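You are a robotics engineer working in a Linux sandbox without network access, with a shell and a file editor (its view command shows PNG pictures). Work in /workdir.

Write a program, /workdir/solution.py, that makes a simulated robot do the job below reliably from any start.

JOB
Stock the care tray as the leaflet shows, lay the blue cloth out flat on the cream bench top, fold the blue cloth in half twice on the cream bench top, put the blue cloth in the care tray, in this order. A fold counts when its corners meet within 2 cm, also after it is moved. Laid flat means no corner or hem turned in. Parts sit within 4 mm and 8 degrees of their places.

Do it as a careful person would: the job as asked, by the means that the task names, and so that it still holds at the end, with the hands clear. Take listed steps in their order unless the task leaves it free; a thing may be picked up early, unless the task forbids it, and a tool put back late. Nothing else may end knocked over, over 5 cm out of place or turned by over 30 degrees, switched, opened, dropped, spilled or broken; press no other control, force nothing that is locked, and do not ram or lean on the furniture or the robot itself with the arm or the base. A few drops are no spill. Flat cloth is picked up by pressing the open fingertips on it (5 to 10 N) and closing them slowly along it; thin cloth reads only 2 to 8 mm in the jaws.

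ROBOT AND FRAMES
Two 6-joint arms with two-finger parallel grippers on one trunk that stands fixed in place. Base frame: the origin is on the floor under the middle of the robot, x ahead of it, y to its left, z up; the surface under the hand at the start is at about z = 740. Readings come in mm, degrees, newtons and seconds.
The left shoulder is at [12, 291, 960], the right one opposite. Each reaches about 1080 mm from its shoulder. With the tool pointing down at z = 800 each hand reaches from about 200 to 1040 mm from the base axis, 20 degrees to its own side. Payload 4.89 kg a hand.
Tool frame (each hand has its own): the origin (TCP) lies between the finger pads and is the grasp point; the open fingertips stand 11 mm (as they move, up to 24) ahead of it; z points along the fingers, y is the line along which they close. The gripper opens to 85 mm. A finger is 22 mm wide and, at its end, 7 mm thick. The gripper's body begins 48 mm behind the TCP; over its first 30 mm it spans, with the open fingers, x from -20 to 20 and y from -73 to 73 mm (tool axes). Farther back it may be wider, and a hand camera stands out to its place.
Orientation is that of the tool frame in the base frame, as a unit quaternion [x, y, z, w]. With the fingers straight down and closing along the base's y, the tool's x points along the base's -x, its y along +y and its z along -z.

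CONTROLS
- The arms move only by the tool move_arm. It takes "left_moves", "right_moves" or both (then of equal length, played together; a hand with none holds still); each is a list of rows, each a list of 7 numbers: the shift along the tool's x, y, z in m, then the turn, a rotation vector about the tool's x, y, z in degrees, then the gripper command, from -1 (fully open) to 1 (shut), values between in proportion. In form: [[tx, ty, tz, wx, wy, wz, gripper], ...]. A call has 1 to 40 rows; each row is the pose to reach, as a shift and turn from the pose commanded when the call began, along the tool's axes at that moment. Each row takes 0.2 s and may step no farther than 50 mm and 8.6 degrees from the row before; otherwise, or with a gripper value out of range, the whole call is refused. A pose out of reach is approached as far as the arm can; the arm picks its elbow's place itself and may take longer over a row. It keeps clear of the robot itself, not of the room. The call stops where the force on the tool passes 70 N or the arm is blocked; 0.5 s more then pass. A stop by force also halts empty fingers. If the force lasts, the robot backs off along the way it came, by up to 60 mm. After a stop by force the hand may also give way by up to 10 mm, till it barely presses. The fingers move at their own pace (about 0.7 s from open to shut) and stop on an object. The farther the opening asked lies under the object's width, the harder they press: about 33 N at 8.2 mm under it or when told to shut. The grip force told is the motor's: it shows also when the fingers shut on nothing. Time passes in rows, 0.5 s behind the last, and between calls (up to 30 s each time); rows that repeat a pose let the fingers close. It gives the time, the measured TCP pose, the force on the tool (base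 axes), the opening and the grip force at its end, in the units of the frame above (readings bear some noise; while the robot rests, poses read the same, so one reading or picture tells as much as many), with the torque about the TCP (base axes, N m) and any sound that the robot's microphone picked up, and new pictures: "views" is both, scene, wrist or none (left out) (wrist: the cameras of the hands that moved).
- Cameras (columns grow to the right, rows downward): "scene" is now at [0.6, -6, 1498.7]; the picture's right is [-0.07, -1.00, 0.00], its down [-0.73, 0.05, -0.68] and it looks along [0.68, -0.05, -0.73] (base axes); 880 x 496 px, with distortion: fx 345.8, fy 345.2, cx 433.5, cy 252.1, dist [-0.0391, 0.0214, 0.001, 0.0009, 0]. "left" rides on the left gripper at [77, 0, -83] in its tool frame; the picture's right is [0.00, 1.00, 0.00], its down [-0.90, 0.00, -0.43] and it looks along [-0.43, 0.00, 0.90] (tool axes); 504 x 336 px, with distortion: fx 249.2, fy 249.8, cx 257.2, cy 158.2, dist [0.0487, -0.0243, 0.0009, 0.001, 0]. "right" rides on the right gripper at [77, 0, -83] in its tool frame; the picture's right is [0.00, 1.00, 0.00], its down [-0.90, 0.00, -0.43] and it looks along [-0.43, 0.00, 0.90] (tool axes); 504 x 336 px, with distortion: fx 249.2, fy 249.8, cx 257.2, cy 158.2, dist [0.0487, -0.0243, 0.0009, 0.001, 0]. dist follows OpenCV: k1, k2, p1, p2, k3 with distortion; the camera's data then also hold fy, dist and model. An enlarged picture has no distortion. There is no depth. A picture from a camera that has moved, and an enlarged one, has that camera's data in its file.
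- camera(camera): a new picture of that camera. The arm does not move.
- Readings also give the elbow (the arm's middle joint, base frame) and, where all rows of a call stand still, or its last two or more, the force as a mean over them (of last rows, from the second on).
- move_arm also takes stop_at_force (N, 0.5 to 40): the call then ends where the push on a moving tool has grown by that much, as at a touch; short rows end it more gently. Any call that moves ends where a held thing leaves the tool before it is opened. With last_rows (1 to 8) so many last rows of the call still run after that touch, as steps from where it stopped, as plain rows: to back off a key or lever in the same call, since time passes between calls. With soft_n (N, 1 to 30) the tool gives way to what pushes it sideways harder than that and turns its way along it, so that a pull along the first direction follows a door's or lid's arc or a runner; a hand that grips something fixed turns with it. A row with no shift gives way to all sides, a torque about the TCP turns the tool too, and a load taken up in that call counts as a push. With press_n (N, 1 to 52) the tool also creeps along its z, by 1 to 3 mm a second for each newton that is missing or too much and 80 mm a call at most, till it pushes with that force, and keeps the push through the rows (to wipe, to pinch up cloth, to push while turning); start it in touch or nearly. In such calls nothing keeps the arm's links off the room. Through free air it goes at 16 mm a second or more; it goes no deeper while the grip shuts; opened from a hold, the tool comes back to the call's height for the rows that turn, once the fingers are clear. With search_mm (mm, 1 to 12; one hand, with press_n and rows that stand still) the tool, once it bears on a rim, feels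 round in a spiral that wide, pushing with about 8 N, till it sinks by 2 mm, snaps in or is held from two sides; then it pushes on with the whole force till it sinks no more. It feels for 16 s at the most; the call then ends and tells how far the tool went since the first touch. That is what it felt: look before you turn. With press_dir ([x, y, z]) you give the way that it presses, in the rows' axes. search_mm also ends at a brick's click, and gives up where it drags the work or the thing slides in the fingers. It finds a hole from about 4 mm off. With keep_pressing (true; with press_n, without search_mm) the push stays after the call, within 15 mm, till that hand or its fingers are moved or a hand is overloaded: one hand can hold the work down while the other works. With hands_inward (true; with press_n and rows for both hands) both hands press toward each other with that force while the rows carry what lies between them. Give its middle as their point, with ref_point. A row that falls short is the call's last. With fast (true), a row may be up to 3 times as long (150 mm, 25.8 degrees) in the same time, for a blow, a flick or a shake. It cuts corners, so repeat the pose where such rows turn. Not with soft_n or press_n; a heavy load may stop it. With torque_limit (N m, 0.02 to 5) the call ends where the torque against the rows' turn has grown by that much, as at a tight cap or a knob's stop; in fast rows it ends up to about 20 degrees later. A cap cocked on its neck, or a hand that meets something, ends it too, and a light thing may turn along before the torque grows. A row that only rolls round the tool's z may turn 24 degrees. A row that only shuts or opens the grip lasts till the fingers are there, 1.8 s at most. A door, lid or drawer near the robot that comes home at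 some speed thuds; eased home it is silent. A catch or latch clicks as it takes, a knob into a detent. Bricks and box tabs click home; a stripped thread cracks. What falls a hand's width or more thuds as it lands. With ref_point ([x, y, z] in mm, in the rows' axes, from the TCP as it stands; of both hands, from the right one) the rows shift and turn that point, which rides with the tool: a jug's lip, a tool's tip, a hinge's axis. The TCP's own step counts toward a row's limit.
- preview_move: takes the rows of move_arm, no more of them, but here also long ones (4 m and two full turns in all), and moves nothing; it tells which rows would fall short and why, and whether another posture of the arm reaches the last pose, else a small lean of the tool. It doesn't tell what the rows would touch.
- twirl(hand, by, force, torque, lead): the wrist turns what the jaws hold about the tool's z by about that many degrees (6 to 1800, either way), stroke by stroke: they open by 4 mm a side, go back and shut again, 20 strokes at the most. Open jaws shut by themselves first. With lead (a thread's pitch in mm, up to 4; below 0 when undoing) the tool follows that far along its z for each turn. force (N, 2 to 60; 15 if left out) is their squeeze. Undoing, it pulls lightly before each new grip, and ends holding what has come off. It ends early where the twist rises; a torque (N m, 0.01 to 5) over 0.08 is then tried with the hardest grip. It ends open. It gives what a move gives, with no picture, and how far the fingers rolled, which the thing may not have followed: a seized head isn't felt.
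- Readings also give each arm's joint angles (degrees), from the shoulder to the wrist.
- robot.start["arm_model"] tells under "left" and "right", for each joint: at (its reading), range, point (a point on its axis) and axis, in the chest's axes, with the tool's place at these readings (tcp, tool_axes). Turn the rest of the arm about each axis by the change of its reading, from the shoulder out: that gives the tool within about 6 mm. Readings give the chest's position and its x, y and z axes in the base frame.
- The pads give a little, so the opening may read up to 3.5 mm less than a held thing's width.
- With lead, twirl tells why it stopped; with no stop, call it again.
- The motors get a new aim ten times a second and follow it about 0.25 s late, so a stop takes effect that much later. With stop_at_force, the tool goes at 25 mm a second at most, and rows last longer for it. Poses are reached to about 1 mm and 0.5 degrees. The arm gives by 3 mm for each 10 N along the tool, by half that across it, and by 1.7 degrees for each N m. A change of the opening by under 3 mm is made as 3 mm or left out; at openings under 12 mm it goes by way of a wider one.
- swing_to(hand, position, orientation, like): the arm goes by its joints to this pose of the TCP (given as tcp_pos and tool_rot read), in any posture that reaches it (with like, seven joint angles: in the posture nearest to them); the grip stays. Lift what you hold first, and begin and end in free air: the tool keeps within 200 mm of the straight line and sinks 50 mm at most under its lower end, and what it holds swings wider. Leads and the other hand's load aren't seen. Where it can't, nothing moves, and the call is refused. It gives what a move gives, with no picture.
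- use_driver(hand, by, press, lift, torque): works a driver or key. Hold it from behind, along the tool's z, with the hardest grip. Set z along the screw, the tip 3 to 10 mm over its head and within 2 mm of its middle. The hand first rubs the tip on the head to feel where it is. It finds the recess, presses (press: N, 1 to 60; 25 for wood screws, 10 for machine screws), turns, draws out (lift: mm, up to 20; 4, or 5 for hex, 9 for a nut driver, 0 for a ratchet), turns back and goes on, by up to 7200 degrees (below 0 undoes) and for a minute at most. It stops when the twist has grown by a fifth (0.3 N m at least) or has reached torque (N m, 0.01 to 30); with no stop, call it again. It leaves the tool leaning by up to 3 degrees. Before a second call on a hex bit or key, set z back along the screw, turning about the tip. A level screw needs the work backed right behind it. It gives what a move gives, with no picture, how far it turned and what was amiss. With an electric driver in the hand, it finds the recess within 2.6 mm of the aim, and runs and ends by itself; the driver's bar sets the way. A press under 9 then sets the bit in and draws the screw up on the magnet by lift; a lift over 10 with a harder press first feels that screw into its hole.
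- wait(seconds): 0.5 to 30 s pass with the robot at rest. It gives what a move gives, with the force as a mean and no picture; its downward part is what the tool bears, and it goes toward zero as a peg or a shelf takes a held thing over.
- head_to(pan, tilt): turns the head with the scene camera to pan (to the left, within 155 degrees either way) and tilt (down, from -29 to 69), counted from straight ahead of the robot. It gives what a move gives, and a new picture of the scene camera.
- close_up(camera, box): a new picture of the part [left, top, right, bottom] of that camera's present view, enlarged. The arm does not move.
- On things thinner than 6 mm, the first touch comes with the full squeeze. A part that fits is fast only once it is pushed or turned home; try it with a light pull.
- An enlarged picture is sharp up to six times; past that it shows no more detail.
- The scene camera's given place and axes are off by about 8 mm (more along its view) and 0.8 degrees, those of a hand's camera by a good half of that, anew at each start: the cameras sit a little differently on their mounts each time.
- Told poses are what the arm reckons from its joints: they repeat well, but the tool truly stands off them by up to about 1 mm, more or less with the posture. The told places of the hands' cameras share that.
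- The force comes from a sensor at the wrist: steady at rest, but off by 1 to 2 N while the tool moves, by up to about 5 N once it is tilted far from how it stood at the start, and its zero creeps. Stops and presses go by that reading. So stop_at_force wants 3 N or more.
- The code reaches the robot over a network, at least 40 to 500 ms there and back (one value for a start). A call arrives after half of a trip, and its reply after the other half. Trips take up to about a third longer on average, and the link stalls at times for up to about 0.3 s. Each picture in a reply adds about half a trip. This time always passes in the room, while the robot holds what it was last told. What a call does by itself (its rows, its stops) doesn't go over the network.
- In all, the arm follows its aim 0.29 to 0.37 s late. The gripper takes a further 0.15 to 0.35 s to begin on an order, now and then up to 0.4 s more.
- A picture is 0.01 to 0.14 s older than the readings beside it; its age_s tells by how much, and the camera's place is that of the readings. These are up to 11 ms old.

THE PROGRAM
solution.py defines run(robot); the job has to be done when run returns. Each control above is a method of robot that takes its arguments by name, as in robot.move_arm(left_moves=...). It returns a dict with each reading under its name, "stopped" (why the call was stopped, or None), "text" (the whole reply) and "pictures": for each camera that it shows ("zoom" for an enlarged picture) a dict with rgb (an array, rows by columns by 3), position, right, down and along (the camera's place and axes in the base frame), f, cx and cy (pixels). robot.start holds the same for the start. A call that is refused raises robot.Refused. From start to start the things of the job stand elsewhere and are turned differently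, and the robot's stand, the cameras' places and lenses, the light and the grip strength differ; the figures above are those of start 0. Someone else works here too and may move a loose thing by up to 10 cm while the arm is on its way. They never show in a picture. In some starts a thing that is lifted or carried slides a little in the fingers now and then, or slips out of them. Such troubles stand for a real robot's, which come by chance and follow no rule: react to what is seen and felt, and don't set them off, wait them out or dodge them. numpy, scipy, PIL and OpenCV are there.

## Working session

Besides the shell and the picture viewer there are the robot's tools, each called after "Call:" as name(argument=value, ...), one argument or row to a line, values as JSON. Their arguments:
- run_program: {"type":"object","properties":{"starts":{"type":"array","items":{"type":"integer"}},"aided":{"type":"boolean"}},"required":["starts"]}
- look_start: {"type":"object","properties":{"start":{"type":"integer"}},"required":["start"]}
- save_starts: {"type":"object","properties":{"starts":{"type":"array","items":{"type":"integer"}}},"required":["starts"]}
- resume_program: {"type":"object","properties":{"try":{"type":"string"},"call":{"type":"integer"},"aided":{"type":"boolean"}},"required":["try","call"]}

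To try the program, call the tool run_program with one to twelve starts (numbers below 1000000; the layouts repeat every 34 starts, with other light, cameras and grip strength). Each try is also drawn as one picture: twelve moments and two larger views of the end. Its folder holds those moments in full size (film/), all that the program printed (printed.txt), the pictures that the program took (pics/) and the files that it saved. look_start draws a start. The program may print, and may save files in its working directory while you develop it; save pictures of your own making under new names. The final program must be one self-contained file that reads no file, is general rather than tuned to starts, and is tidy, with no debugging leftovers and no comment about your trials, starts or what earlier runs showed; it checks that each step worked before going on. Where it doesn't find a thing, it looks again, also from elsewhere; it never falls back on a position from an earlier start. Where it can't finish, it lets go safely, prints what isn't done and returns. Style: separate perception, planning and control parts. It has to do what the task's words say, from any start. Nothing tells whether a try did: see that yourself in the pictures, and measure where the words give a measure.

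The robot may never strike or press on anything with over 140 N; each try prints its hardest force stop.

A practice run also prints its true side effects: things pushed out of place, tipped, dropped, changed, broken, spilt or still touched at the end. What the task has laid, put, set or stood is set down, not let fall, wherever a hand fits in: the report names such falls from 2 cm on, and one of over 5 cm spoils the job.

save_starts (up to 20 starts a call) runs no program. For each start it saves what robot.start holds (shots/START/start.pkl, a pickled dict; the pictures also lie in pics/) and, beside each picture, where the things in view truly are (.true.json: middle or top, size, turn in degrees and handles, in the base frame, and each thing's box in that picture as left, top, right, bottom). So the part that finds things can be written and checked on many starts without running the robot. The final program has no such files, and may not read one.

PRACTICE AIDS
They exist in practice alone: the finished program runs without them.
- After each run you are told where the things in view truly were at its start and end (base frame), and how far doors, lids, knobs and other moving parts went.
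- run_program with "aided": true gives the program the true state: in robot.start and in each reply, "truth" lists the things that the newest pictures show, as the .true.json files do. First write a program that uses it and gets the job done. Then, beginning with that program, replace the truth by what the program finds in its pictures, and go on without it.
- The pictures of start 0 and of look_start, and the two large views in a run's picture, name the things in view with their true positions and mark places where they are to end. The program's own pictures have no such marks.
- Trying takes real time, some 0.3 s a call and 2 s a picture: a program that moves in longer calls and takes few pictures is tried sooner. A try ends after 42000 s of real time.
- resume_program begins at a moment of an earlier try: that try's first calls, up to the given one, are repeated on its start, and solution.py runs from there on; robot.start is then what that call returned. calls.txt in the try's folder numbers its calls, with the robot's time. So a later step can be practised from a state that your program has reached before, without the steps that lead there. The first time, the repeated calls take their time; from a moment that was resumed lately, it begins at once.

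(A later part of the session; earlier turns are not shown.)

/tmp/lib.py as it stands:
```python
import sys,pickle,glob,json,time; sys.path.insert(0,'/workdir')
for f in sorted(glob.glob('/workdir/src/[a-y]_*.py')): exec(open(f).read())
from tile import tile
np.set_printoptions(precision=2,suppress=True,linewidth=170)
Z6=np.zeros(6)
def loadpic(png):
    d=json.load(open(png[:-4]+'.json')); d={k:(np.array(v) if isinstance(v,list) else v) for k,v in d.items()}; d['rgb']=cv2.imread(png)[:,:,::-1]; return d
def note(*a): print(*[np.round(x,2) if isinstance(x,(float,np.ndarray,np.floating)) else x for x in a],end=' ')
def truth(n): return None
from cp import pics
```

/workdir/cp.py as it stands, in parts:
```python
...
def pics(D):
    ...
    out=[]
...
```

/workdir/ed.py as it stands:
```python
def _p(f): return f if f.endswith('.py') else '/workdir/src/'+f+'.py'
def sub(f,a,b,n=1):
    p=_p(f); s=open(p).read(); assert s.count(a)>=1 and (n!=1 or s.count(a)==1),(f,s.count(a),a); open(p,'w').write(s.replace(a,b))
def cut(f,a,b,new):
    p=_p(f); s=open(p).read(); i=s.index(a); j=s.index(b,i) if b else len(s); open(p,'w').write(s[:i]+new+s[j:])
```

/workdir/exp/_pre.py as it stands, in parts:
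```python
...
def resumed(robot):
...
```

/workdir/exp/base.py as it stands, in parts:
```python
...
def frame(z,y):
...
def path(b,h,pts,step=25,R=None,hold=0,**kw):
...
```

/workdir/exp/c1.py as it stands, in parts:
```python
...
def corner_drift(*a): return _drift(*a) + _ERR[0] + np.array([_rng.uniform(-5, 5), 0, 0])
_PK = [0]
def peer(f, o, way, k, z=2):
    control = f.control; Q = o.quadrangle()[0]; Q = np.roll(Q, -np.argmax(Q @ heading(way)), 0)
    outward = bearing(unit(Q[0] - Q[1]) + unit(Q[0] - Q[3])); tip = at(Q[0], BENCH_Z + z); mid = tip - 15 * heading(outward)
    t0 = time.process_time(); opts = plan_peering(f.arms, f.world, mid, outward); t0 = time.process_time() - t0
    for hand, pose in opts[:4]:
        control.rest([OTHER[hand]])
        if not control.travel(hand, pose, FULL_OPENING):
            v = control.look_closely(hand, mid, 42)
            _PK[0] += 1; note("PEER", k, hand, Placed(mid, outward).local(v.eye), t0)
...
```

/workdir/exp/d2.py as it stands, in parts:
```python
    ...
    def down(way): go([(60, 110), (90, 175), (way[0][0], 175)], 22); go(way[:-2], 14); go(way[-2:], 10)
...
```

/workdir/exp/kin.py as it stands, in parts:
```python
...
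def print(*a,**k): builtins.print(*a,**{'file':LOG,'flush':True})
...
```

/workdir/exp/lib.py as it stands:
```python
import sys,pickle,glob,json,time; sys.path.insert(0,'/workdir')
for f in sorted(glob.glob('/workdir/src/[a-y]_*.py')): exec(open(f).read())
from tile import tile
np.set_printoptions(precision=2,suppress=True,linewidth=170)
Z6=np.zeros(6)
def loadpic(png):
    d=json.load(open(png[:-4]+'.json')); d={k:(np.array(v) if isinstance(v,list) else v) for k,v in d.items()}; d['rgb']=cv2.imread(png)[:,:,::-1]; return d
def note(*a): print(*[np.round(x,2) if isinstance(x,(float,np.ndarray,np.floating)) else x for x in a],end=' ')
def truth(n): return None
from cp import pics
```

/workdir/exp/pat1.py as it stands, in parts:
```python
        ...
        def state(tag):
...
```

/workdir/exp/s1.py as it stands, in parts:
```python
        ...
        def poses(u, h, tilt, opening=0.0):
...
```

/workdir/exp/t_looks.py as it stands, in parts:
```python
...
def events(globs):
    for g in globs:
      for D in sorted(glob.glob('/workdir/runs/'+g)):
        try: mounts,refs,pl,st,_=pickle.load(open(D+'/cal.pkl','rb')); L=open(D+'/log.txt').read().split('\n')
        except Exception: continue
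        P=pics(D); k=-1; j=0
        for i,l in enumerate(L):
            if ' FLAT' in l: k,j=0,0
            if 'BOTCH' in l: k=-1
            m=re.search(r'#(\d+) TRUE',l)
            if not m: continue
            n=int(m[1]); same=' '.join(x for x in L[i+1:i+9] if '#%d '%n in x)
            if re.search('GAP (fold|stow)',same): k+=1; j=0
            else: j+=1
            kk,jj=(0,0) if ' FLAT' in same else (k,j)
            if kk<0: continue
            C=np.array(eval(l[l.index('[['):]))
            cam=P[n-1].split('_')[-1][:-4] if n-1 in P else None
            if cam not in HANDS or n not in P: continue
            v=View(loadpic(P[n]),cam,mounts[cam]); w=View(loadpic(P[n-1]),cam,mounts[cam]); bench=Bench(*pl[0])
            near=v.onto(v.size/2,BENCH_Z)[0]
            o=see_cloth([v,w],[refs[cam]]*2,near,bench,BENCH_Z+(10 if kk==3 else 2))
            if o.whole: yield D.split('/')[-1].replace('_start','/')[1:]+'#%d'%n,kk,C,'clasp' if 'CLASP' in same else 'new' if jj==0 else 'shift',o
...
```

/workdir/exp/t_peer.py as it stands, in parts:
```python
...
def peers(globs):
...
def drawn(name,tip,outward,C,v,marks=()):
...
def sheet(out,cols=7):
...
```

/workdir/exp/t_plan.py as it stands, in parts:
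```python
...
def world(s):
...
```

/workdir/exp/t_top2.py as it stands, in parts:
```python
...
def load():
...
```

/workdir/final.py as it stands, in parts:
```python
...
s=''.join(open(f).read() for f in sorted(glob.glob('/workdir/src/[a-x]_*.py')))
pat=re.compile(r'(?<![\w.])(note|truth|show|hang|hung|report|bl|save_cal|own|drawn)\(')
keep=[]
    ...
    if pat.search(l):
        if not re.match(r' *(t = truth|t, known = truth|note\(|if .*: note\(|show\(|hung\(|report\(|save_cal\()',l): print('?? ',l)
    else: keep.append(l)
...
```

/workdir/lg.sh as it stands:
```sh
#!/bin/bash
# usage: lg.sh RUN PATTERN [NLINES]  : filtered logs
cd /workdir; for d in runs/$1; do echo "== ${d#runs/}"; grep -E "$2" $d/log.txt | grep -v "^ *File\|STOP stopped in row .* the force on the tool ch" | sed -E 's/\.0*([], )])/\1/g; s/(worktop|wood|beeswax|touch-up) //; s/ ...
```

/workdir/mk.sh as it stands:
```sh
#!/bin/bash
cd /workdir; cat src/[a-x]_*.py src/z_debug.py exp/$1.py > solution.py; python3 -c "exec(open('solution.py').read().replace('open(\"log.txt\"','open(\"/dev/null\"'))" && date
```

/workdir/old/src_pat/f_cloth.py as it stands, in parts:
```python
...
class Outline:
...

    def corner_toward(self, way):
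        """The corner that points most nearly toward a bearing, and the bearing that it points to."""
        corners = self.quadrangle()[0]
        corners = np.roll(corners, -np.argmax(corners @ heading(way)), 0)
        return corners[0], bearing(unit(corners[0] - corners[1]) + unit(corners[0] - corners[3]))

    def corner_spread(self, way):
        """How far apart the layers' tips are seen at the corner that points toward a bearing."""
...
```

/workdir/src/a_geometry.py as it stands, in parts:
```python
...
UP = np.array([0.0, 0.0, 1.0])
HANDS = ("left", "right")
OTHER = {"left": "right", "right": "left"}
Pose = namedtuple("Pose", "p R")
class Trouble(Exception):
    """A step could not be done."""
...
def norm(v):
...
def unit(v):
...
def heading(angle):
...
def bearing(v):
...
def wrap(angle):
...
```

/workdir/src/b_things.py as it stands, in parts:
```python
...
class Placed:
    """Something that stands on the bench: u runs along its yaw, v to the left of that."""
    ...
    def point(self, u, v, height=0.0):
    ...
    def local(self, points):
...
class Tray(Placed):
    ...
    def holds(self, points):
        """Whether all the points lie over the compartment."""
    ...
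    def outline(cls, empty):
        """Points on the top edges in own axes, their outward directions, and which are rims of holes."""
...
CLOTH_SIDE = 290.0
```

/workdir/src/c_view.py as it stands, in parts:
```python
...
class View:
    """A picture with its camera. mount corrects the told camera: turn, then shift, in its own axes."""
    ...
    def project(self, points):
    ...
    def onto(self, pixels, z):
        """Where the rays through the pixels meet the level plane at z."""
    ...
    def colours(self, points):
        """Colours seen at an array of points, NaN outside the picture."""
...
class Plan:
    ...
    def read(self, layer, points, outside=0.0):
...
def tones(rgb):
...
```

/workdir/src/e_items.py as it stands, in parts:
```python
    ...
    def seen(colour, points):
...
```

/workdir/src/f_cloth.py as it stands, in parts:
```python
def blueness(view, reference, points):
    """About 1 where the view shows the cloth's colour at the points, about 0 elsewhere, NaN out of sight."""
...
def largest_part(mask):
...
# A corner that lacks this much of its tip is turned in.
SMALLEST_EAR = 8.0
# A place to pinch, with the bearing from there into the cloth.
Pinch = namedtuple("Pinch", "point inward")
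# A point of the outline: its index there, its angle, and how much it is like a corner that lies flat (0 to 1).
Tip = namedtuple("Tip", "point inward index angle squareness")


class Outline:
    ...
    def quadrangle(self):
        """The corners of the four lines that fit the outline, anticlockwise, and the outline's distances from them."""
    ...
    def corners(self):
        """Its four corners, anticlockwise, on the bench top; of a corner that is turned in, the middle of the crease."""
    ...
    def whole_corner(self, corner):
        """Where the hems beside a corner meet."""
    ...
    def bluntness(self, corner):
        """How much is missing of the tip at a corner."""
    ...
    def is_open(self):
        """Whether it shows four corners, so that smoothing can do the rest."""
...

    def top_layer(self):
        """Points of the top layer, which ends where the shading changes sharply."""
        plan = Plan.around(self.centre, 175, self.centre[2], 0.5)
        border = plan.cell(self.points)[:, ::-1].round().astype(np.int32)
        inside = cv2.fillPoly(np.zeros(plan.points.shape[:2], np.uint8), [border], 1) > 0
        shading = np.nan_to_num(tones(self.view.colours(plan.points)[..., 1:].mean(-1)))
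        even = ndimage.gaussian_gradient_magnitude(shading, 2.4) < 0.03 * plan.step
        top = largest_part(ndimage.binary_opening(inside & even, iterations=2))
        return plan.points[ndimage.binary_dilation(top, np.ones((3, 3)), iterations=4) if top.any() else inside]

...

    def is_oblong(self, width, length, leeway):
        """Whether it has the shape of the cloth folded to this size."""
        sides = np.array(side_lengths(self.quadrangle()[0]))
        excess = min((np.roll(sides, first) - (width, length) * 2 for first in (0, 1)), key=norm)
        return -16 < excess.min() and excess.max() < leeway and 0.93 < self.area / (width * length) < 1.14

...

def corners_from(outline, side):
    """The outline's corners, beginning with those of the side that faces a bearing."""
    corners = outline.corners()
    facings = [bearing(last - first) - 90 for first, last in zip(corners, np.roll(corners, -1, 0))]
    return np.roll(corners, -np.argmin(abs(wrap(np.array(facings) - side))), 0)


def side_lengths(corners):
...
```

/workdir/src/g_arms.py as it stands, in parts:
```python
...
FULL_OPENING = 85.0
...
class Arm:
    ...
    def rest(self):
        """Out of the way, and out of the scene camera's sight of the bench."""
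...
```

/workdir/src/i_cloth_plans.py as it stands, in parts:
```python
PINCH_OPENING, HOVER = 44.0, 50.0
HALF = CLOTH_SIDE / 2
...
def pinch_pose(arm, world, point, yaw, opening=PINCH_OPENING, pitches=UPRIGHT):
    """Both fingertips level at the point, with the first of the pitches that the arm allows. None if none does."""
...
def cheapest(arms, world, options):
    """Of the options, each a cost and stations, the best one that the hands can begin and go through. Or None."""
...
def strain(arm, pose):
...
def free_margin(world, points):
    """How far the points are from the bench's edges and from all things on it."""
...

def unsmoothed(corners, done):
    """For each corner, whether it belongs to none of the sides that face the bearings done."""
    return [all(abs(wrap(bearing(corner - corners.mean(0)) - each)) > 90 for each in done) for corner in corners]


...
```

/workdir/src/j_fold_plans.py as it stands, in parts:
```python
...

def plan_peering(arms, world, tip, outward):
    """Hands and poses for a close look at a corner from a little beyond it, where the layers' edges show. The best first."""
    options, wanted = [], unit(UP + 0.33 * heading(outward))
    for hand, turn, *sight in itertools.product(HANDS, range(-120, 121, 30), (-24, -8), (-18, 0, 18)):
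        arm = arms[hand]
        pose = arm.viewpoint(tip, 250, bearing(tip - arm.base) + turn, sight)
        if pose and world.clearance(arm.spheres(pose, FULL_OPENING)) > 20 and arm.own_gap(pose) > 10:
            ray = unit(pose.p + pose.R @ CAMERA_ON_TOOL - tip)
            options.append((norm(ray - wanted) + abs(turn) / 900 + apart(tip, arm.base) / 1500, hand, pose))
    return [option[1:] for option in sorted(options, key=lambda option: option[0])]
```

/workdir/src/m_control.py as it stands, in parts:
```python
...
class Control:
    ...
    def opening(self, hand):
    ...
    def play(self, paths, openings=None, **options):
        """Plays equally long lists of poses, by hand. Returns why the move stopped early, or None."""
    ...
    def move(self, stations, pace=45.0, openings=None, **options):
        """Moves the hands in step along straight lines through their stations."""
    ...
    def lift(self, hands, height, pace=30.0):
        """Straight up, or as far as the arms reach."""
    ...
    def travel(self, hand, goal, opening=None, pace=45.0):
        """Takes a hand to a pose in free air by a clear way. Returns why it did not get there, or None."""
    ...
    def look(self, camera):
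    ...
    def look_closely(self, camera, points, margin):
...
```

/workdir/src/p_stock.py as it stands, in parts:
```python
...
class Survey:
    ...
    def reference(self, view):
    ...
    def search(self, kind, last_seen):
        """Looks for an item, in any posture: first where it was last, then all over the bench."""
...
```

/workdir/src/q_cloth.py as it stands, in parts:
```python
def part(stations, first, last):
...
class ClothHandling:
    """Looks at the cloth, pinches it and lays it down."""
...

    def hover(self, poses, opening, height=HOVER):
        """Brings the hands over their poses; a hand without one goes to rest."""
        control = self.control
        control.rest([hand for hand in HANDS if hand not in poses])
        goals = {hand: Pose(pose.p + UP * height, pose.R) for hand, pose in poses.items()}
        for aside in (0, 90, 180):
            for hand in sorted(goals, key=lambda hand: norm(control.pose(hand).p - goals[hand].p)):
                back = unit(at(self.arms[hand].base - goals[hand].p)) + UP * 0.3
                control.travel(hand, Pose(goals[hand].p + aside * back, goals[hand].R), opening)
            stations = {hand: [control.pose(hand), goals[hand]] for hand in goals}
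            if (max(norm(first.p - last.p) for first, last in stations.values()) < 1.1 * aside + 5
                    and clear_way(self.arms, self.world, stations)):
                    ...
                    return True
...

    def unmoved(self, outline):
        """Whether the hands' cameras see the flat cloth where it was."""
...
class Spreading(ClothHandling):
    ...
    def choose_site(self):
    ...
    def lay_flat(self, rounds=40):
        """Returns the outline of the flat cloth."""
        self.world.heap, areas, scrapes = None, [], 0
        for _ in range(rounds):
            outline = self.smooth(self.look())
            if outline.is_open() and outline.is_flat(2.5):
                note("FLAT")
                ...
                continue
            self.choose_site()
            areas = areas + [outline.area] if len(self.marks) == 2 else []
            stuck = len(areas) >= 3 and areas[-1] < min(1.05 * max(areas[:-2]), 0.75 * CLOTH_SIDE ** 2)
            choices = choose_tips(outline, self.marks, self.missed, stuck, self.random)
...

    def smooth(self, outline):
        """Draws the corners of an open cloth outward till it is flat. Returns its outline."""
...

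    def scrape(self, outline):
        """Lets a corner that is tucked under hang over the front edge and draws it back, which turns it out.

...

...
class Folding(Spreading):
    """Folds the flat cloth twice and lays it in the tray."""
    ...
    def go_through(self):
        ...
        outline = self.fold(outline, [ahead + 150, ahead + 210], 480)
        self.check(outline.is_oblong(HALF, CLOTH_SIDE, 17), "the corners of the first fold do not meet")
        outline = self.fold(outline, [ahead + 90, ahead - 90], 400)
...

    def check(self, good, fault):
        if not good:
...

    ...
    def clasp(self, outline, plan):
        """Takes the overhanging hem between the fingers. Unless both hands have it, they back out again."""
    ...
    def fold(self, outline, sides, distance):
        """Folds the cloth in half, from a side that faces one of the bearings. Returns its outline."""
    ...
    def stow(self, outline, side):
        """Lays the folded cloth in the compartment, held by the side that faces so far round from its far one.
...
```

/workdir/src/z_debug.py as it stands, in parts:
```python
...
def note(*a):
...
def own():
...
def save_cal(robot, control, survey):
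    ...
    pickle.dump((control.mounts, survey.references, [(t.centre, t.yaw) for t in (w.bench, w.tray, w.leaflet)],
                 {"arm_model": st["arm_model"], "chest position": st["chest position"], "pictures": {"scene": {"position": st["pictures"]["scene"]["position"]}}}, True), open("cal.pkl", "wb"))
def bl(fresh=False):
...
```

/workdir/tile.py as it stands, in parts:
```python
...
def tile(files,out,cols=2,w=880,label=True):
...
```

```bash
cd /workdir && python3 - <<'E'
import re,sys,cv2,numpy as np; sys.path.insert(0,'exp')
from lib import *
D='runs/093_start112'; P=pics(D); mounts,refs,pl,st,_=pickle.load(open(D+'/cal.pkl','rb'))
T=[(int(re.search(r'#(\d+)',l)[1]),np.array(eval(l[l.index('[['):]))) for l in open(D+'/log.txt') if 'TRUE' in l]
print([tuple((C[:,2]-740).astype(int).tolist()) for n,C in T[3:84:3]])
out=[]
for i in (3,7,9,10,11,12,13,14,16,17,21,22,26,50,78,79):
    n,C=T[i]; cam=P[n-1].split('_')[-1][:-4]; v=View(loadpic(P[n]),cam,mounts[cam])
    q=v.project(C[1]); im=cv2.getRectSubPix(np.ascontiguousarray(v.rgb[...,::-1].astype(np.uint8)),(70,70),tuple(map(float,q))); im=cv2.resize(im,(200,200),interpolation=cv2.INTER_CUBIC); im=cv2.convertScaleAbs(im,alpha=1.5)
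    cv2.circle(im,(100,100),2,(0,0,255),-1); cv2.putText(im,'%d #%d h%d'%(i,n,C[1,2]-740),(3,16),0,0.55,(0,0,0),1); out.append(im)
tile(out,'v/a.png',8,200)
E
```

```text
[(1, 1, 1, 1), (1, 19, 1, 1), (1, 22, 1, 1), (1, 20, 1, 1), (1, 20, 1, 1), (1, 20, 1, 1), (1, 20, 1, 1), (1, 20, 1, 1), (1, 20, 1, 1), (1, 21, 1, 1), (1, 20, 1, 1), (-41, -34, 1, 1), (1, 20, 1, 1), (1, 20, 21, 1), (1, 20, 11, 1), (-41, -34, 11, 1), (1, 20, 11, 1), (1, 20, 12, 1), (1, 20, 12, 1), (1, 20, 12, 1), (1, 20, 13, 1), (1, 18, 13, 1), (1, 19, 14, 1), (1, 19, 12, 1), (1, 18, 13, 1), (1, 18, 13, 1), (-8, 8, 12, 1)]
```

View /workdir/v/a.png

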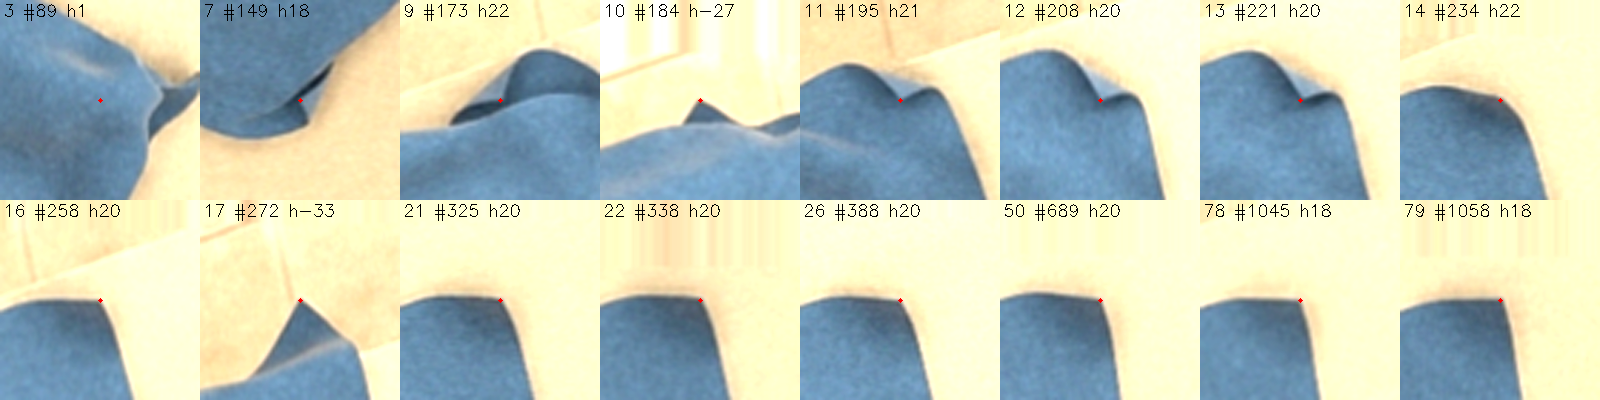

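```bash
cd /workdir && sed -n 1,68p src/i_cloth_plans.py; grep -n "def bite" -A12 src/i_cloth_plans.py; grep -n "def plan_trail(" -A20 src/i_cloth_plans.py; W=200 ./lg.sh '093_start112' 'CLASP|clasped|PIC|down|#1102 at' | head -6
```

```text
PINCH_OPENING, HOVER = 44.0, 50.0
HALF = CLOTH_SIDE / 2
UPRIGHT = (0, 8, -8, 16, -16, 24, -24, 32, -32)

# How cloth is moved. profile: its way down, as how far before the end and how high the fingertips are;
# twists: by how much a hand's yaw may differ from the best one; pitches: those that a hand may take.
Style = namedtuple("Style", "profile opening twists pitches")
TRAIL = Style(((440, 395), (390, 350), (35, 22)), 48.0, (0, 30, -30, 60, -60, 90), UPRIGHT)
SPREAD = Style(((345, 275), (275, 215), (30, 21)), PINCH_OPENING, (0, 20, -20, 45, -45, 70, -70), UPRIGHT)


def fingertips_at(point, axes, opening=0.0):
    """The pose whose fingertips are over the point, with their lowest edge at its height."""
    lead, lean = fingertip_lead(opening), axes[2, 0]
    middle = (lead - 4) * axes[:, 2] - 4 * np.clip(lean * 10, -1, 1) * axes[:, 0]
    lowest = 11 * abs(lean) + (opening / 2 + 7) * abs(axes[2, 1]) - lead * axes[2, 2]
    return Pose(at(point - middle, point[2] + lowest), axes)


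def pinch_pose(arm, world, point, yaw, opening=PINCH_OPENING, pitches=UPRIGHT):
    """Both fingertips level at the point, with the first of the pitches that the arm allows. None if none does."""
    for pitch in pitches:
        pose = fingertips_at(point, tool_axes(yaw, pitch), opening)
        if (min(arm.slack(pose), arm.slack(Pose(pose.p + UP * HOVER, pose.R))) > 8
                and world.clearance(arm.spheres(pose, opening)) > 4):
            return pose
    return None


def air_pose(arm, point, axes, most=44):
    """The fingertips at the point, with these axes or leaning farther outward."""
    for lean in range(0, most + 1, 4):
        pose = fingertips_at(point, leaned(axes, bearing(point - arm.base), lean) if lean else axes)
        if arm.slack(pose) > 8:
            return pose
    return None


def lean_of(pose):
    return math.degrees(math.acos(min(1.0, -pose.R[2, 2])))


def things_margin(world, points):
    return np.minimum(world.tray.footprint_distance(points), world.distance(points + UP * 15))


def clear_way(arms, world, stations):
    """Whether the hands can go through their stations in step."""
    def clear(poses):
        spheres = [arms[hand].spheres(pose, 20.0) for hand, pose in zip(stations, poses)]
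        return ((len(spheres) == 1 or gap_between(*spheres) > 8) and min(map(world.clearance, spheres)) > 3
                and min(arms[hand].slack(pose) for hand, pose in zip(stations, poses)) > 1)

    def between(hand):
        return (pose for leg in zip(stations[hand], stations[hand][1:]) for pose in arms[hand].between(*leg, 5)[:-1])

    return (all(map(all, stations.values())) and all(map(clear, zip(*stations.values())))
            and all(map(clear, zip(*map(between, stations)))))


def clear_start(arms, world, stations):
    """Whether the hands can hover over their first stations, and have not failed there before."""
    over = {hand: [Pose(poses[0].p + UP * HOVER, poses[0].R)] for hand, poses in stations.items()}
    return not any(world.shuns(poses[0]) for poses in stations.values()) and clear_way(arms, world, over)


183:def bite(world, tip, depth=17.0):
184-    point = at(tip.point, BENCH_Z) + heading(tip.inward) * depth
185-    return Pinch(point + UP * world.tray.support(point), tip.inward)
186-
187-
188-def plan_trail(arms, world, lines, pinch):
189-    """Stations for one hand that pinches the cloth and trails it out, or None."""
190-    for end, toward in lines[:6]:
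191-        plans = [plan_lay(arms, world, {hand: pinch}, {hand: Pinch(end, toward + 180)}, toward, TRAIL) for hand in HANDS]
192-        if any(plans):
193-            return min(filter(None, plans), key=lambda plan: plan[0])[1]
194-    return None
195-
188:def plan_trail(arms, world, lines, pinch):
189-    """Stations for one hand that pinches the cloth and trails it out, or None."""
190-    for end, toward in lines[:6]:
191-        plans = [plan_lay(arms, world, {hand: pinch}, {hand: Pinch(end, toward + 180)}, toward, TRAIL) for hand in HANDS]
192-        if any(plans):
193-            return min(filter(None, plans), key=lambda plan: plan[0])[1]
194-    return None
195-
196-
197-def plan_trail_on(arms, world, lines, hand, now):
198-    """Stations for a hand that holds the cloth already, or None."""
199-    for (end, toward), twist in itertools.product(lines, (0, 45, -45, 90, -90, 180)):
200-        last = pinch_pose(arms[hand], world, end, yaw_of(now.R) + twist)
201-        stations = last and laying(arms, world, {hand: now}, {hand: Pose(end, last.R)}, toward, TRAIL.profile)
202-        if stations:
203-            return stations
204-    return None
205-
206-
207-def plan_spread(arms, world, site, outline, tips):
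208-    """Stations for both hands that take the cloth by two tips and lay it on the site, or None."""
== 093_start112
2253 #1083 CLASP 52.8 [[-21,327],[-14,42],[272,50],[273,339]] true [[-15,36,-8],[-23,327,8],[270,338,12],[277,49,1]]
2273 #1091 clasped ((1.90 3.62) (1.90 2.20)) [[-13,39,14],[7,297,2],[267,340,12],[277,49,1]]
2277 #1093 PIC 1093 drift [-15.5,1.3,0] [[190,47,89],[190,306,62],[267,339,14],[276,50,1]]
2277 #1094 PIC 1094 drift [-9.6,2.8,0] [[190,47,89],[190,306,63],[267,339,14],[276,50,1]]
2281 #1096 down [[244,52,23],[235,309,1],[271,338,13],[274,49,1]]
```

```bash
cd /workdir && sed -i 's/}}}, True), open("cal.pkl"/}}}, bool(w.stocked)), open("cal.pkl"/' src/z_debug.py && cat > exp/u_head.py <<'E'
def heights(f): f.control.look("left"); return (own()[:, 2] - 740).round().tolist()
def uncurl(f, o, i, opening, shut, edge=8, force=6):
    control = f.control; K = o.corners(); c = K[np.argmin(np.linalg.norm(K - own()[i], axis=1))]; tip = o.whole_corner(c); outward = bearing(tip - o.centre)
    opts = []
    for hand, turn in itertools.product(HANDS, (90, -90)):
        pose = pinch_pose(f.arms[hand], f.world, tip - heading(outward) * (edge + opening / 2), outward + turn, opening)
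        if pose: opts.append((strain(f.arms[hand], pose), {hand: [Pose(pose.p - heading(outward) * 30 + UP * 6, pose.R), Pose(pose.p + UP * 6, pose.R), pose]}))
    st = cheapest(f.arms, f.world, opts)[1]; (hand, poses), = st.items()
    f.hover({hand: poses[0]}, opening); control.move(part(st, 0, 1), 18); control.move(part(st, 1, 2), 8)
    control.move({hand: [Pose(poses[2].p + UP * 2, poses[2].R)]}, 18)
    control.play({hand: [control.pose(hand)] * 4}, {hand: [opening] * 3 + [shut]}, press_n=force)
    control.look_closely(hand, tip, 50); print("pinched", control.opening(hand), Placed(tip, outward).local(own()[i]).round())
    control.play({hand: [control.pose(hand)] * 3}, {hand: (shut, shut, opening)}, press_n=force)
    control.lift([hand], 60, 20); control.look_closely(hand, tip, 50); print("after", Placed(tip, outward).local(own()[i]).round())
    return f.look()
E
cat exp/u_head.py > exp/u1.py; cat >> exp/u1.py <<'E'
def run(robot):
  try:
    control, survey = resumed(robot); f = Folding(control, survey)
    o = f.look(); print(heights(f))
    for shut in (18, 12, 0, 0): o = uncurl(f, o, 1, 34, shut)
  except Exception: print(traceback.format_exc())
E
./res.sh u1 093_start112
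```

```text
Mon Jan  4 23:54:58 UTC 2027
```

Call:
resume_program(
  try="093_start112",
  call=247,
  aided=true,
)

```text
start 112: the program ran to its end; ended at 656 s after 73 calls; force stops 0; side effects: none; picture: runs/094_start112/film.png
truly, at the start (base frame, mm): care tray middle [647.0, -115.0, 760.0], turned -86.0 degrees; worktop oil bottle middle [798.0, -370.0, 793.0], turned -179.0 degrees; wood soap bottle middle [849.0, -128.0, 789.0], turned 134.0 degrees; beeswax jar middle [635.0, -391.0, 766.0], turned -161.0 degrees; touch-up stick middle [869.0, -188.0, 775.0], turned -147.0 degrees; touch-up pen middle [809.0, -35.0, 776.0], turned -96.0 degrees; blue cloth middle [681.0, 215.0, 757.0], its own corners [[636.0, 325.0, 741.0], [649.0, 232.0, 746.0], [786.0, 138.0, 741.0], [610.0, 160.0, 741.0]], 25% lying open; cream bench top top [880.0, 50.0, 740.0], turned -90.0 degrees; care tray top [644.0, -70.0, 746.0], turned -86.0 degrees
truly, at the end (base frame, mm): care tray middle [647.0, -115.0, 760.0], turned -86.0 degrees; worktop oil bottle middle [798.0, -370.0, 793.0], turned -179.0 degrees; wood soap bottle middle [849.0, -128.0, 789.0], turned 134.0 degrees; beeswax jar middle [635.0, -391.0, 766.0], turned -161.0 degrees; touch-up stick middle [869.0, -188.0, 775.0], turned -147.0 degrees; touch-up pen middle [809.0, -35.0, 776.0], turned -96.0 degrees; blue cloth middle [588.0, 278.0, 738.0], its own corners [[471.0, 126.0, 702.0], [454.0, 410.0, 713.0], [733.0, 428.0, 741.0], [732.0, 133.0, 741.0]], 89% lying open; cream bench top top [880.0, 50.0, 740.0], turned -90.0 degrees; care tray top [644.0, -70.0, 746.0], turned -86.0 degrees
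[1.0, 20.0, 1.0, 1.0]
pinched 14.9 [-12.  -1.   0.]
after [-2. -1.  6.]
pinched 9.6 [-7. -3.  0.]
after [ 5. -2.  1.]
pinched 1.7 [14.  0. 19.]
after [ 35.  -2. -19.]
pinched 1.9 [ 4. 20.  8.]
after [ 18.  14. -27.]
```

```bash
cd /workdir; python3 tile.py v/a.png 6 260 $(ls runs/094_start112/pics/*zoom.png | tail -12)
```

```text
(no output)
```

View /workdir/v/a.png

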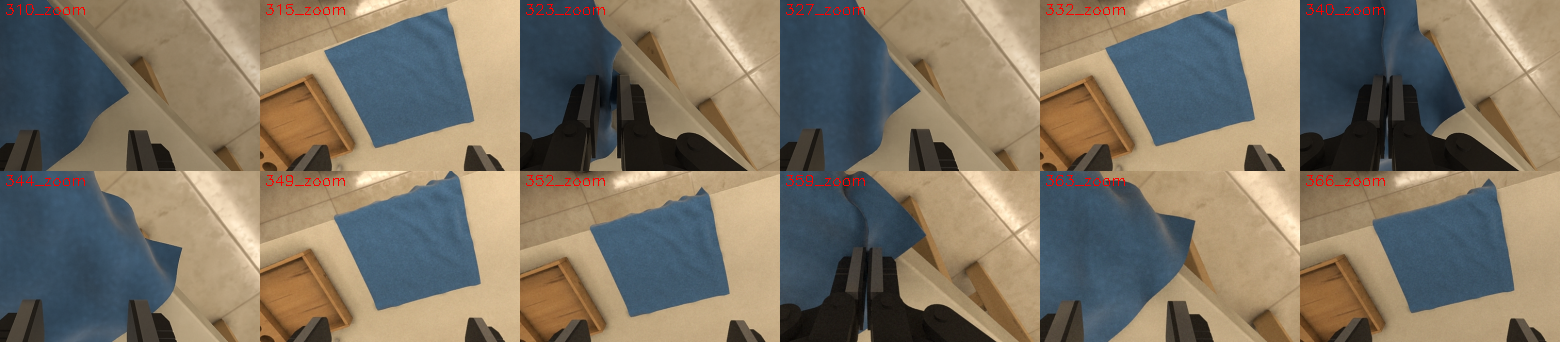

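```bash
cd /workdir && python3 - <<'E'
from ed import *
f='src/f_cloth.py'
cut(f,"    def top_layer(self):","    def is_oblong(",'''    def corner_toward(self, way):
        """The corner that points most nearly toward a bearing, as a frame whose u points out of it."""
        corners = self.quadrangle()[0]
        corners = np.roll(corners, -np.argmax(corners @ heading(way)), 0)
        return Placed(corners[0], bearing(unit(corners[0] - corners[1]) + unit(corners[0] - corners[3])))

''')
sub(f,'''def corners_from(outline, side):''','''class CloseCorner:
    """A corner of the cloth, seen closely from a little beyond it."""

    def __init__(self, view, reference, frame):
        square, steps = Placed(frame.centre, frame.yaw - 45), np.arange(-42, 16, 0.25)
        self.view, self.frame = view, frame
        self.points = square.centre + steps[:, None, None] * square.axes[0] + steps[:, None] * square.axes[1]
        blue = np.nan_to_num(blueness(view, reference, self.points)) > 0.45
        self.cloth = ndimage.binary_fill_holes(largest_part(ndimage.binary_opening(blue, iterations=2)))

    def outermost(self, mask, turn=0):
        points = self.points[mask] if mask.any() else self.points[0, :1]
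        return points[np.argmax(points @ heading(self.frame.yaw + turn))]

    def height(self, outline):
        """How high the tip stands, by how far from here the outline shows it."""
        tips = self.frame.local(self.outermost(self.cloth))[0], self.frame.local(outline.points)[:, 0].max()
        eyes = self.frame.local(np.array([self.view.eye, outline.view.eye]))
        slopes = (tips - eyes[:, 0]) / eyes[:, 2]
        return (tips[1] - tips[0]) / max(slopes[1] - slopes[0], 0.3)

    def top_layer(self):
        """Where the top layer lies: it ends where the shading changes sharply."""
        shading = np.nan_to_num(tones(self.view.colours(self.points).mean(-1)))
        even = ndimage.gaussian_gradient_magnitude(shading, 1.6) < 0.009
        inner = ndimage.distance_transform_edt(self.cloth & even) > 4
        labels = ndimage.label(inner)[0]
        top = inner & (labels == np.argmax(np.bincount(labels[:50, :50].ravel(), inner[:50, :50].ravel())))
        return ndimage.binary_dilation(top, np.ones((3, 3)), iterations=7) & self.cloth

    def spread(self):
        """How far apart the tips of the layers are seen."""
        tips = [self.outermost(self.cloth, turn) for turn in (-30, 30)] + [self.outermost(self.top_layer())]
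        return max(side_lengths(np.array(tips)))


def corners_from(outline, side):''')
E
cat > exp/t_peer2.py <<'E'
import sys; sys.path.insert(0,'/workdir/exp')
from t_peer import *
out=[]
for name,k,tip,outward,C,ref,v,g2,g3 in peers(sys.argv[3:]):
    if k==0: continue
    c=CloseCorner(v,ref,Placed(tip,outward)); top=c.top_layer(); s=c.spread()
    A=v.onto(v.project(C),tip[2]); app=np.linalg.norm(A[:,None]-A[None],axis=2).max()
    G=ndimage.gaussian_gradient_magnitude(np.nan_to_num(tones(v.colours(c.points).mean(-1))),1.6)
    print('%s k%d %d/%d a%d s%d n%d'%(name,k,g2,g3,app,s,1e4*np.percentile(G[5:60,5:60],95)),end=' | ')
    im=drawn('%s k%d %d/%d s%d'%(name,k,g2,g3,s),tip,outward,C,v,[c.outermost(c.cloth,-30),c.outermost(c.cloth,30),c.outermost(top)])
    im[(top&~ndimage.binary_erosion(top))[:224,:224]&(np.indices((224,224)).sum(0)%4==0)]=255
    if eval(sys.argv[2]): out.append(im)
sheet(out,int(sys.argv[1]))
E
python3 exp/t_peer2.py 4 1 '093*'; grep -n "class Placed" -A22 src/a_geometry.py; grep -n "def free_margin" -A4 src/i_cloth_plans.py;  grep -n "def strain" -A5 src/*.py
```

```text
112.1 k1 44/44 a41 s34 n99 | 112.2 k1 13/15 a14 s18 n90 | 112.3 k2 47/48 a43 s32 n104 | 112.4 k3 48/48 a46 s13 n73 | 113.1 k1 26/27 a27 s28 n100 | 113.2 k1 15/15 a14 s35 n100 | 113.3 k2 167/168 a182 s29 n103 | 113.4 k3 174/174 a177 s9 n86 | 124:def free_margin(world, points):
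125-    """How far the points are from the bench's edges and from all things on it."""
126-    return np.minimum(world.bench.inset(points), things_margin(world, points))
127-
128-
src/i_cloth_plans.py:95:def strain(arm, pose):
src/i_cloth_plans.py-96-    return lean_of(pose) + 0.03 * abs(wrap(yaw_of(pose.R) - arm.facing(pose)))
src/i_cloth_plans.py-97-
src/i_cloth_plans.py-98-
src/i_cloth_plans.py-99-def hand_ways(arm, world, pinch, end, style):
src/i_cloth_plans.py-100-    """Costs, pinching poses and ends for one hand, the best first; it may face into the cloth or away from it."""
```

View /workdir/v/a.png

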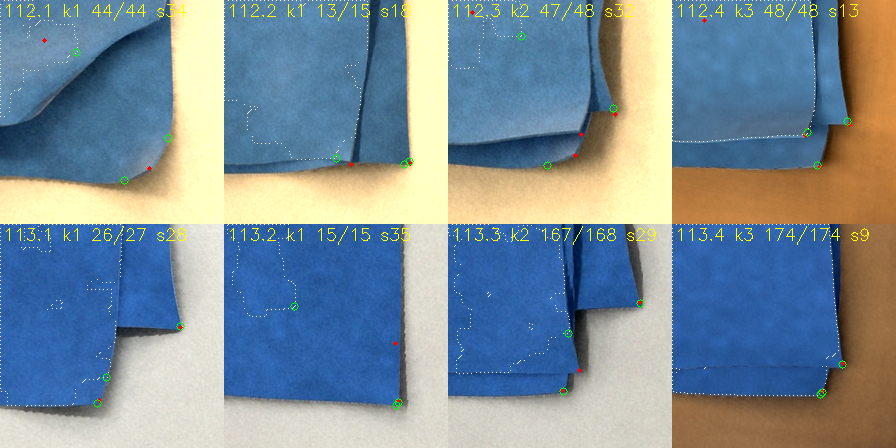

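```bash
cd /workdir && python3 - <<'E'
from ed import *
f='src/f_cloth.py'
cut(f,"    def top_layer(self):","    def spread(self):",'''    def hems(self):
        """Where the shading of the cloth changes sharply along a line."""
        inner = ndimage.binary_erosion(self.cloth, iterations=4, border_value=1)
        nearest = ndimage.distance_transform_edt(~inner, return_indices=True)[1]
        shading = np.nan_to_num(tones(self.view.colours(self.points) @ (0.2, 0.4, 0.4)))
        shading = np.where(inner, shading, ndimage.uniform_filter(shading[tuple(nearest)], 5))
        across, along = np.mgrid[-20:21, -20:21]
        steps = np.zeros(shading.shape)
        for x, y, _ in map(heading, range(0, 180, 10)):
            u, v = (x * across + y * along) / 1.3, (x * along - y * across) / 8
            steps = np.maximum(steps, abs(cv2.filter2D(shading, -1, u * np.exp(-0.5 * (u * u + v * v)))))
        return (steps > 2.4 * np.median(steps[inner])) & (steps > 0.4 * ndimage.maximum_filter(steps, 13))

    def top_layer(self):
        labels = ndimage.label(ndimage.distance_transform_edt(self.cloth & ~self.hems()) > 6)[0]
        counts = np.bincount(labels[:50, :50].ravel(), minlength=2)
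        return ndimage.binary_dilation(labels == 1 + np.argmax(counts[1:]), np.ones((3, 3)), iterations=8) & self.cloth

''')
E
sed -i 's/^    im\[(top&/    im[(c.hems()\&c.cloth)[:224,:224]]=0\n    im[(top\&/' exp/t_peer2.py; python3 exp/t_peer2.py 4 1 '093*'; grep -n "class Placed" -A16 src/*.py | cut -d- -f3-
```

```text
112.1 k1 44/44 a41 s40 n99 | 112.2 k1 13/15 a14 s14 n90 | 112.3 k2 47/48 a43 s21 n104 | 112.4 k3 48/48 a46 s13 n73 | 113.1 k1 26/27 a27 s28 n100 | 113.2 k1 15/15 a14 s1 n100 | 113.3 k2 167/168 a182 s29 n103 | 113.4 k3 174/174 a177 s9 n86 | src/b_things.py:31:class Placed:
    """Something that stands on the bench: u runs along its yaw, v to the left of that."""

    def __init__(self, centre, yaw):
        self.centre, self.yaw = np.array(centre, float), float(yaw)
        self.axes = np.array([heading(yaw), heading(yaw + 90), UP])

    def point(self, u, v, height=0.0):
        return self.centre + np.array([u, v, height], float) @ self.axes

    def local(self, points):
        return (np.asarray(points, float) - self.centre) @ self.axes.T

    def box_distance(self, points, low, high):
        """Distance from a box given in own axes; negative inside."""
        local = self.local(points)
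        out = np.maximum(np.array(low) - local, local - np.array(high))
```

View /workdir/v/a.png

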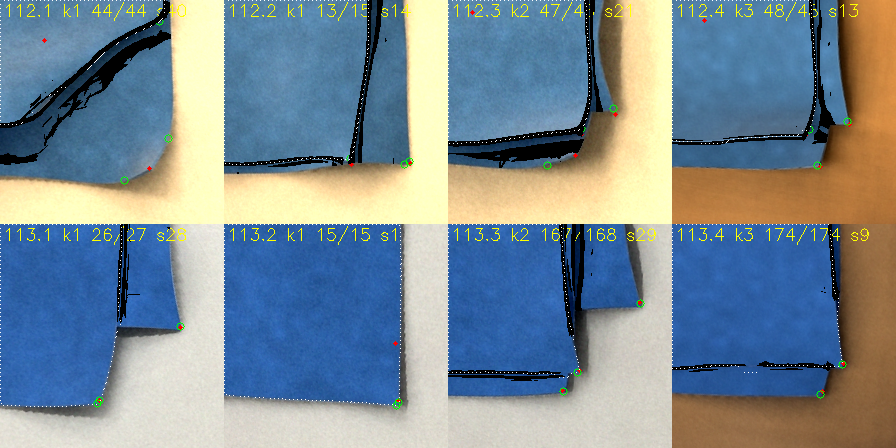

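```bash
cd /workdir && python3 - <<'E'
from ed import *
f='src/f_cloth.py'
sub(f,"2.4 * np.median(steps[inner]))","2.4 * np.median(steps[inner] if inner.any() else 0))")
sub(f,"""        return (steps > 2.4 * np.median(steps[inner] if inner.any() else 0)) & (steps > 0.4 * ndimage.maximum_filter(steps, 13))
""","""        grain = np.median(steps[inner]) if inner.any() else 0.0
        return (steps > 2.4 * grain) & (steps > 0.4 * ndimage.maximum_filter(steps, 13))
""")
f='src/j_fold_plans.py'
s=open(f).read(); i=s.index("\n\ndef plan_peering"); peering=s[i:]; open(f,'w').write(s[:i])
f='src/i_cloth_plans.py'
sub(f,"PINCH_OPENING, HOVER = 44.0, 50.0\n","PINCH_OPENING, HOVER = 44.0, 50.0\n# The openings between which the fingertips bend a curled corner back.\nUNCURLING = (34.0, 16.0)\n")
sub(f,"\n\ndef unsmoothed(",'''

def plan_uncurling(arms, world, outline, corner):
    """Stations for one hand's parted fingertips that skim out to a corner, one behind the other, and come down. Or None."""
    tip, options = outline.whole_corner(corner), []
    outward, run = bearing(tip - outline.centre), max(30, 2 * outline.bluntness(corner) + 12)
    for hand, turn in itertools.product(HANDS, (90, -90)):
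        pose = pinch_pose(arms[hand], world, tip - heading(outward) * 25, outward + turn, UNCURLING[0])
        if pose and free_margin(world, tip) > 0:
            poses = [Pose(pose.p - heading(outward) * back + UP * height, pose.R) for back, height in ((run, 6), (0, 6), (0, 2))]
            options.append((strain(arms[hand], pose), {hand: poses}))
    best = cheapest(arms, world, options)
    return best and best[1]
'''+peering+"\n\ndef unsmoothed(")
f='src/q_cloth.py'
sub(f,"    def hover(self,",'''    def peer(self, outline, way):
        """A close look at the corner that points toward a bearing."""
        control, corner, view = self.control, outline.corner_toward(way), outline.view
        for hand, pose in plan_peering(self.arms, self.world, corner.point(-15, 0), corner.yaw)[:6]:
            control.rest([OTHER[hand]])
            if not control.travel(hand, pose, FULL_OPENING):
                view = control.look_closely(hand, corner.point(-15, 0), 42)
                break
        report_peer(self, outline, view, corner)
        return CloseCorner(view, self.survey.reference(view), corner)

    def hover(self,''')
sub(f,'''        self.world.heap, areas, scrapes = None, [], 0
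        for _ in range(rounds):
            outline = self.smooth(self.look())
''','''        self.world.heap, areas, scrapes, curls = None, [], 0, 0
        for _ in range(rounds):
            outline = self.smooth(self.look())
            if curls < 4 and outline.is_open() and outline.area > 0.95 * CLOTH_SIDE ** 2 and self.uncurl(outline):
                curls += 1
                continue
''')
sub(f,'''            self.choose_site()
            areas = areas + [outline.area] if len(self.marks) == 2 else []
''','''            self.choose_site()
            areas, curls = areas + [outline.area] if len(self.marks) == 2 else [], 0
''')
sub(f,"    def scrape(self,",'''    def uncurl(self, outline):
        """Bends back a corner that curls up, by gathering it a little between the fingertips.

        False if there is no such corner or no way to."""
        control, (wide, narrow) = self.control, UNCURLING
        for corner in sorted(outline.corners(), key=outline.bluntness, reverse=True):
            curled = self.peer(outline, bearing(corner - outline.centre)).height(outline) > HIGHEST_TIP
            stations = curled and plan_uncurling(self.arms, self.world, outline, corner)
            if curled: note("UNCURL", bool(stations))
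            if stations and self.hover({hand: poses[0] for hand, poses in stations.items()}, wide):
                if self.unmoved(outline):
                    control.move(part(stations, 0, 1), 18)
                    control.move(part(stations, 1, None), 8)
                    for openings in ((wide, wide, wide, narrow), (narrow, narrow, wide)):
                        control.play({hand: [control.pose(hand)] * len(openings) for hand in stations},
                                     dict.fromkeys(stations, openings), press_n=6)
                    control.lift(stations, 60, 20)
                return True
        return False

    def scrape(self,''')
cut(f,'''        self.check(outline.is_oblong(HALF, CLOTH_SIDE, 17)''',"    def check(self",'''        self.check(outline.is_oblong(HALF, CLOTH_SIDE, 17) and self.corners_meet(outline, ahead + 45, ahead - 45),
                   "the corners of the first fold do not meet")
        outline = self.fold(outline, [ahead + 90, ahead - 90], 400)
        self.check(outline.is_oblong(HALF, HALF, 11.5) and self.corners_meet(outline, ahead + wrap(self.turned) / 2),
                   "the corners of the second fold do not meet")
        outline, tips = self.stow(outline, self.turned)
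        self.check(outline.is_oblong(HALF, HALF, 15) and self.world.tray.holds(outline.points)
                   and self.corners_meet(outline, tips), "it does not lie folded in the tray")

    def corners_meet(self, outline, *ways):
        return all(self.peer(outline, way).spread() < WIDEST_SPREAD for way in ways)

''')
sub('src/f_cloth.py',"SMALLEST_EAR = 8.0\n","SMALLEST_EAR = 8.0\n# A corner whose tip stands higher than this would be turned in by a clasp.\nHIGHEST_TIP = 8.0\n# Corners meet if they are seen no farther apart than this.\nWIDEST_SPREAD = 27.0\n")
open('src/z_debug.py','a').write('''_PK = [0]
def report_peer(f, o, v, corner):
    _PK[0] += 1; C = own(); k = f.steps_done; c = CloseCorner(v, f.survey.reference(v), corner); t = None
    pickle.dump((k, corner.centre, corner.yaw, C, f.survey.reference(v), v.rgb.astype(np.uint8), {a: b for a, b in vars(v).items() if a not in ("rgb", "unhidden", "told")}), open("peer_%02d.pkl" % _PK[0], "wb"))
    if C is not None:
        i = np.argsort(np.linalg.norm(C - corner.centre, axis=1)); C = C[i[:(1, 2, 4, 4)[k]]]; D = C[:, None] - C[None]
        t = (int(i[0]), round(C[0, 2] - 740)) if k == 0 else (round(np.linalg.norm(D[..., :2], axis=2).max()), round(np.linalg.norm(D, axis=2).max()))
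    note("PEER%d" % k, t, round(c.spread() if k else c.height(o)), "FALLBACK" if v is o.view else "")
''')
sub('final.py',"report|bl","report|report_peer|bl"); sub('final.py',r"|report\(|",r"|report\(|report_peer\(|")
E
python3 final.py; ./mk.sh w1; cat exp/w1.py
```

```text
unused globals []
hole undefined {'BLOCK_TOP'} unused set()
3137 lines; over 130: 0
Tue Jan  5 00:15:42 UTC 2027
```

```bash
cd /workdir && cat > exp/w1.py <<'E'
_look = ClothHandling.look
def _timed(self, *a):
    if self.control.state["clock"] > 1300: raise Trouble("practice time cap")
    return _look(self, *a)
ClothHandling.look = _timed
E
./mk.sh w1
```

```text
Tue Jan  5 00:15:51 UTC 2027
```

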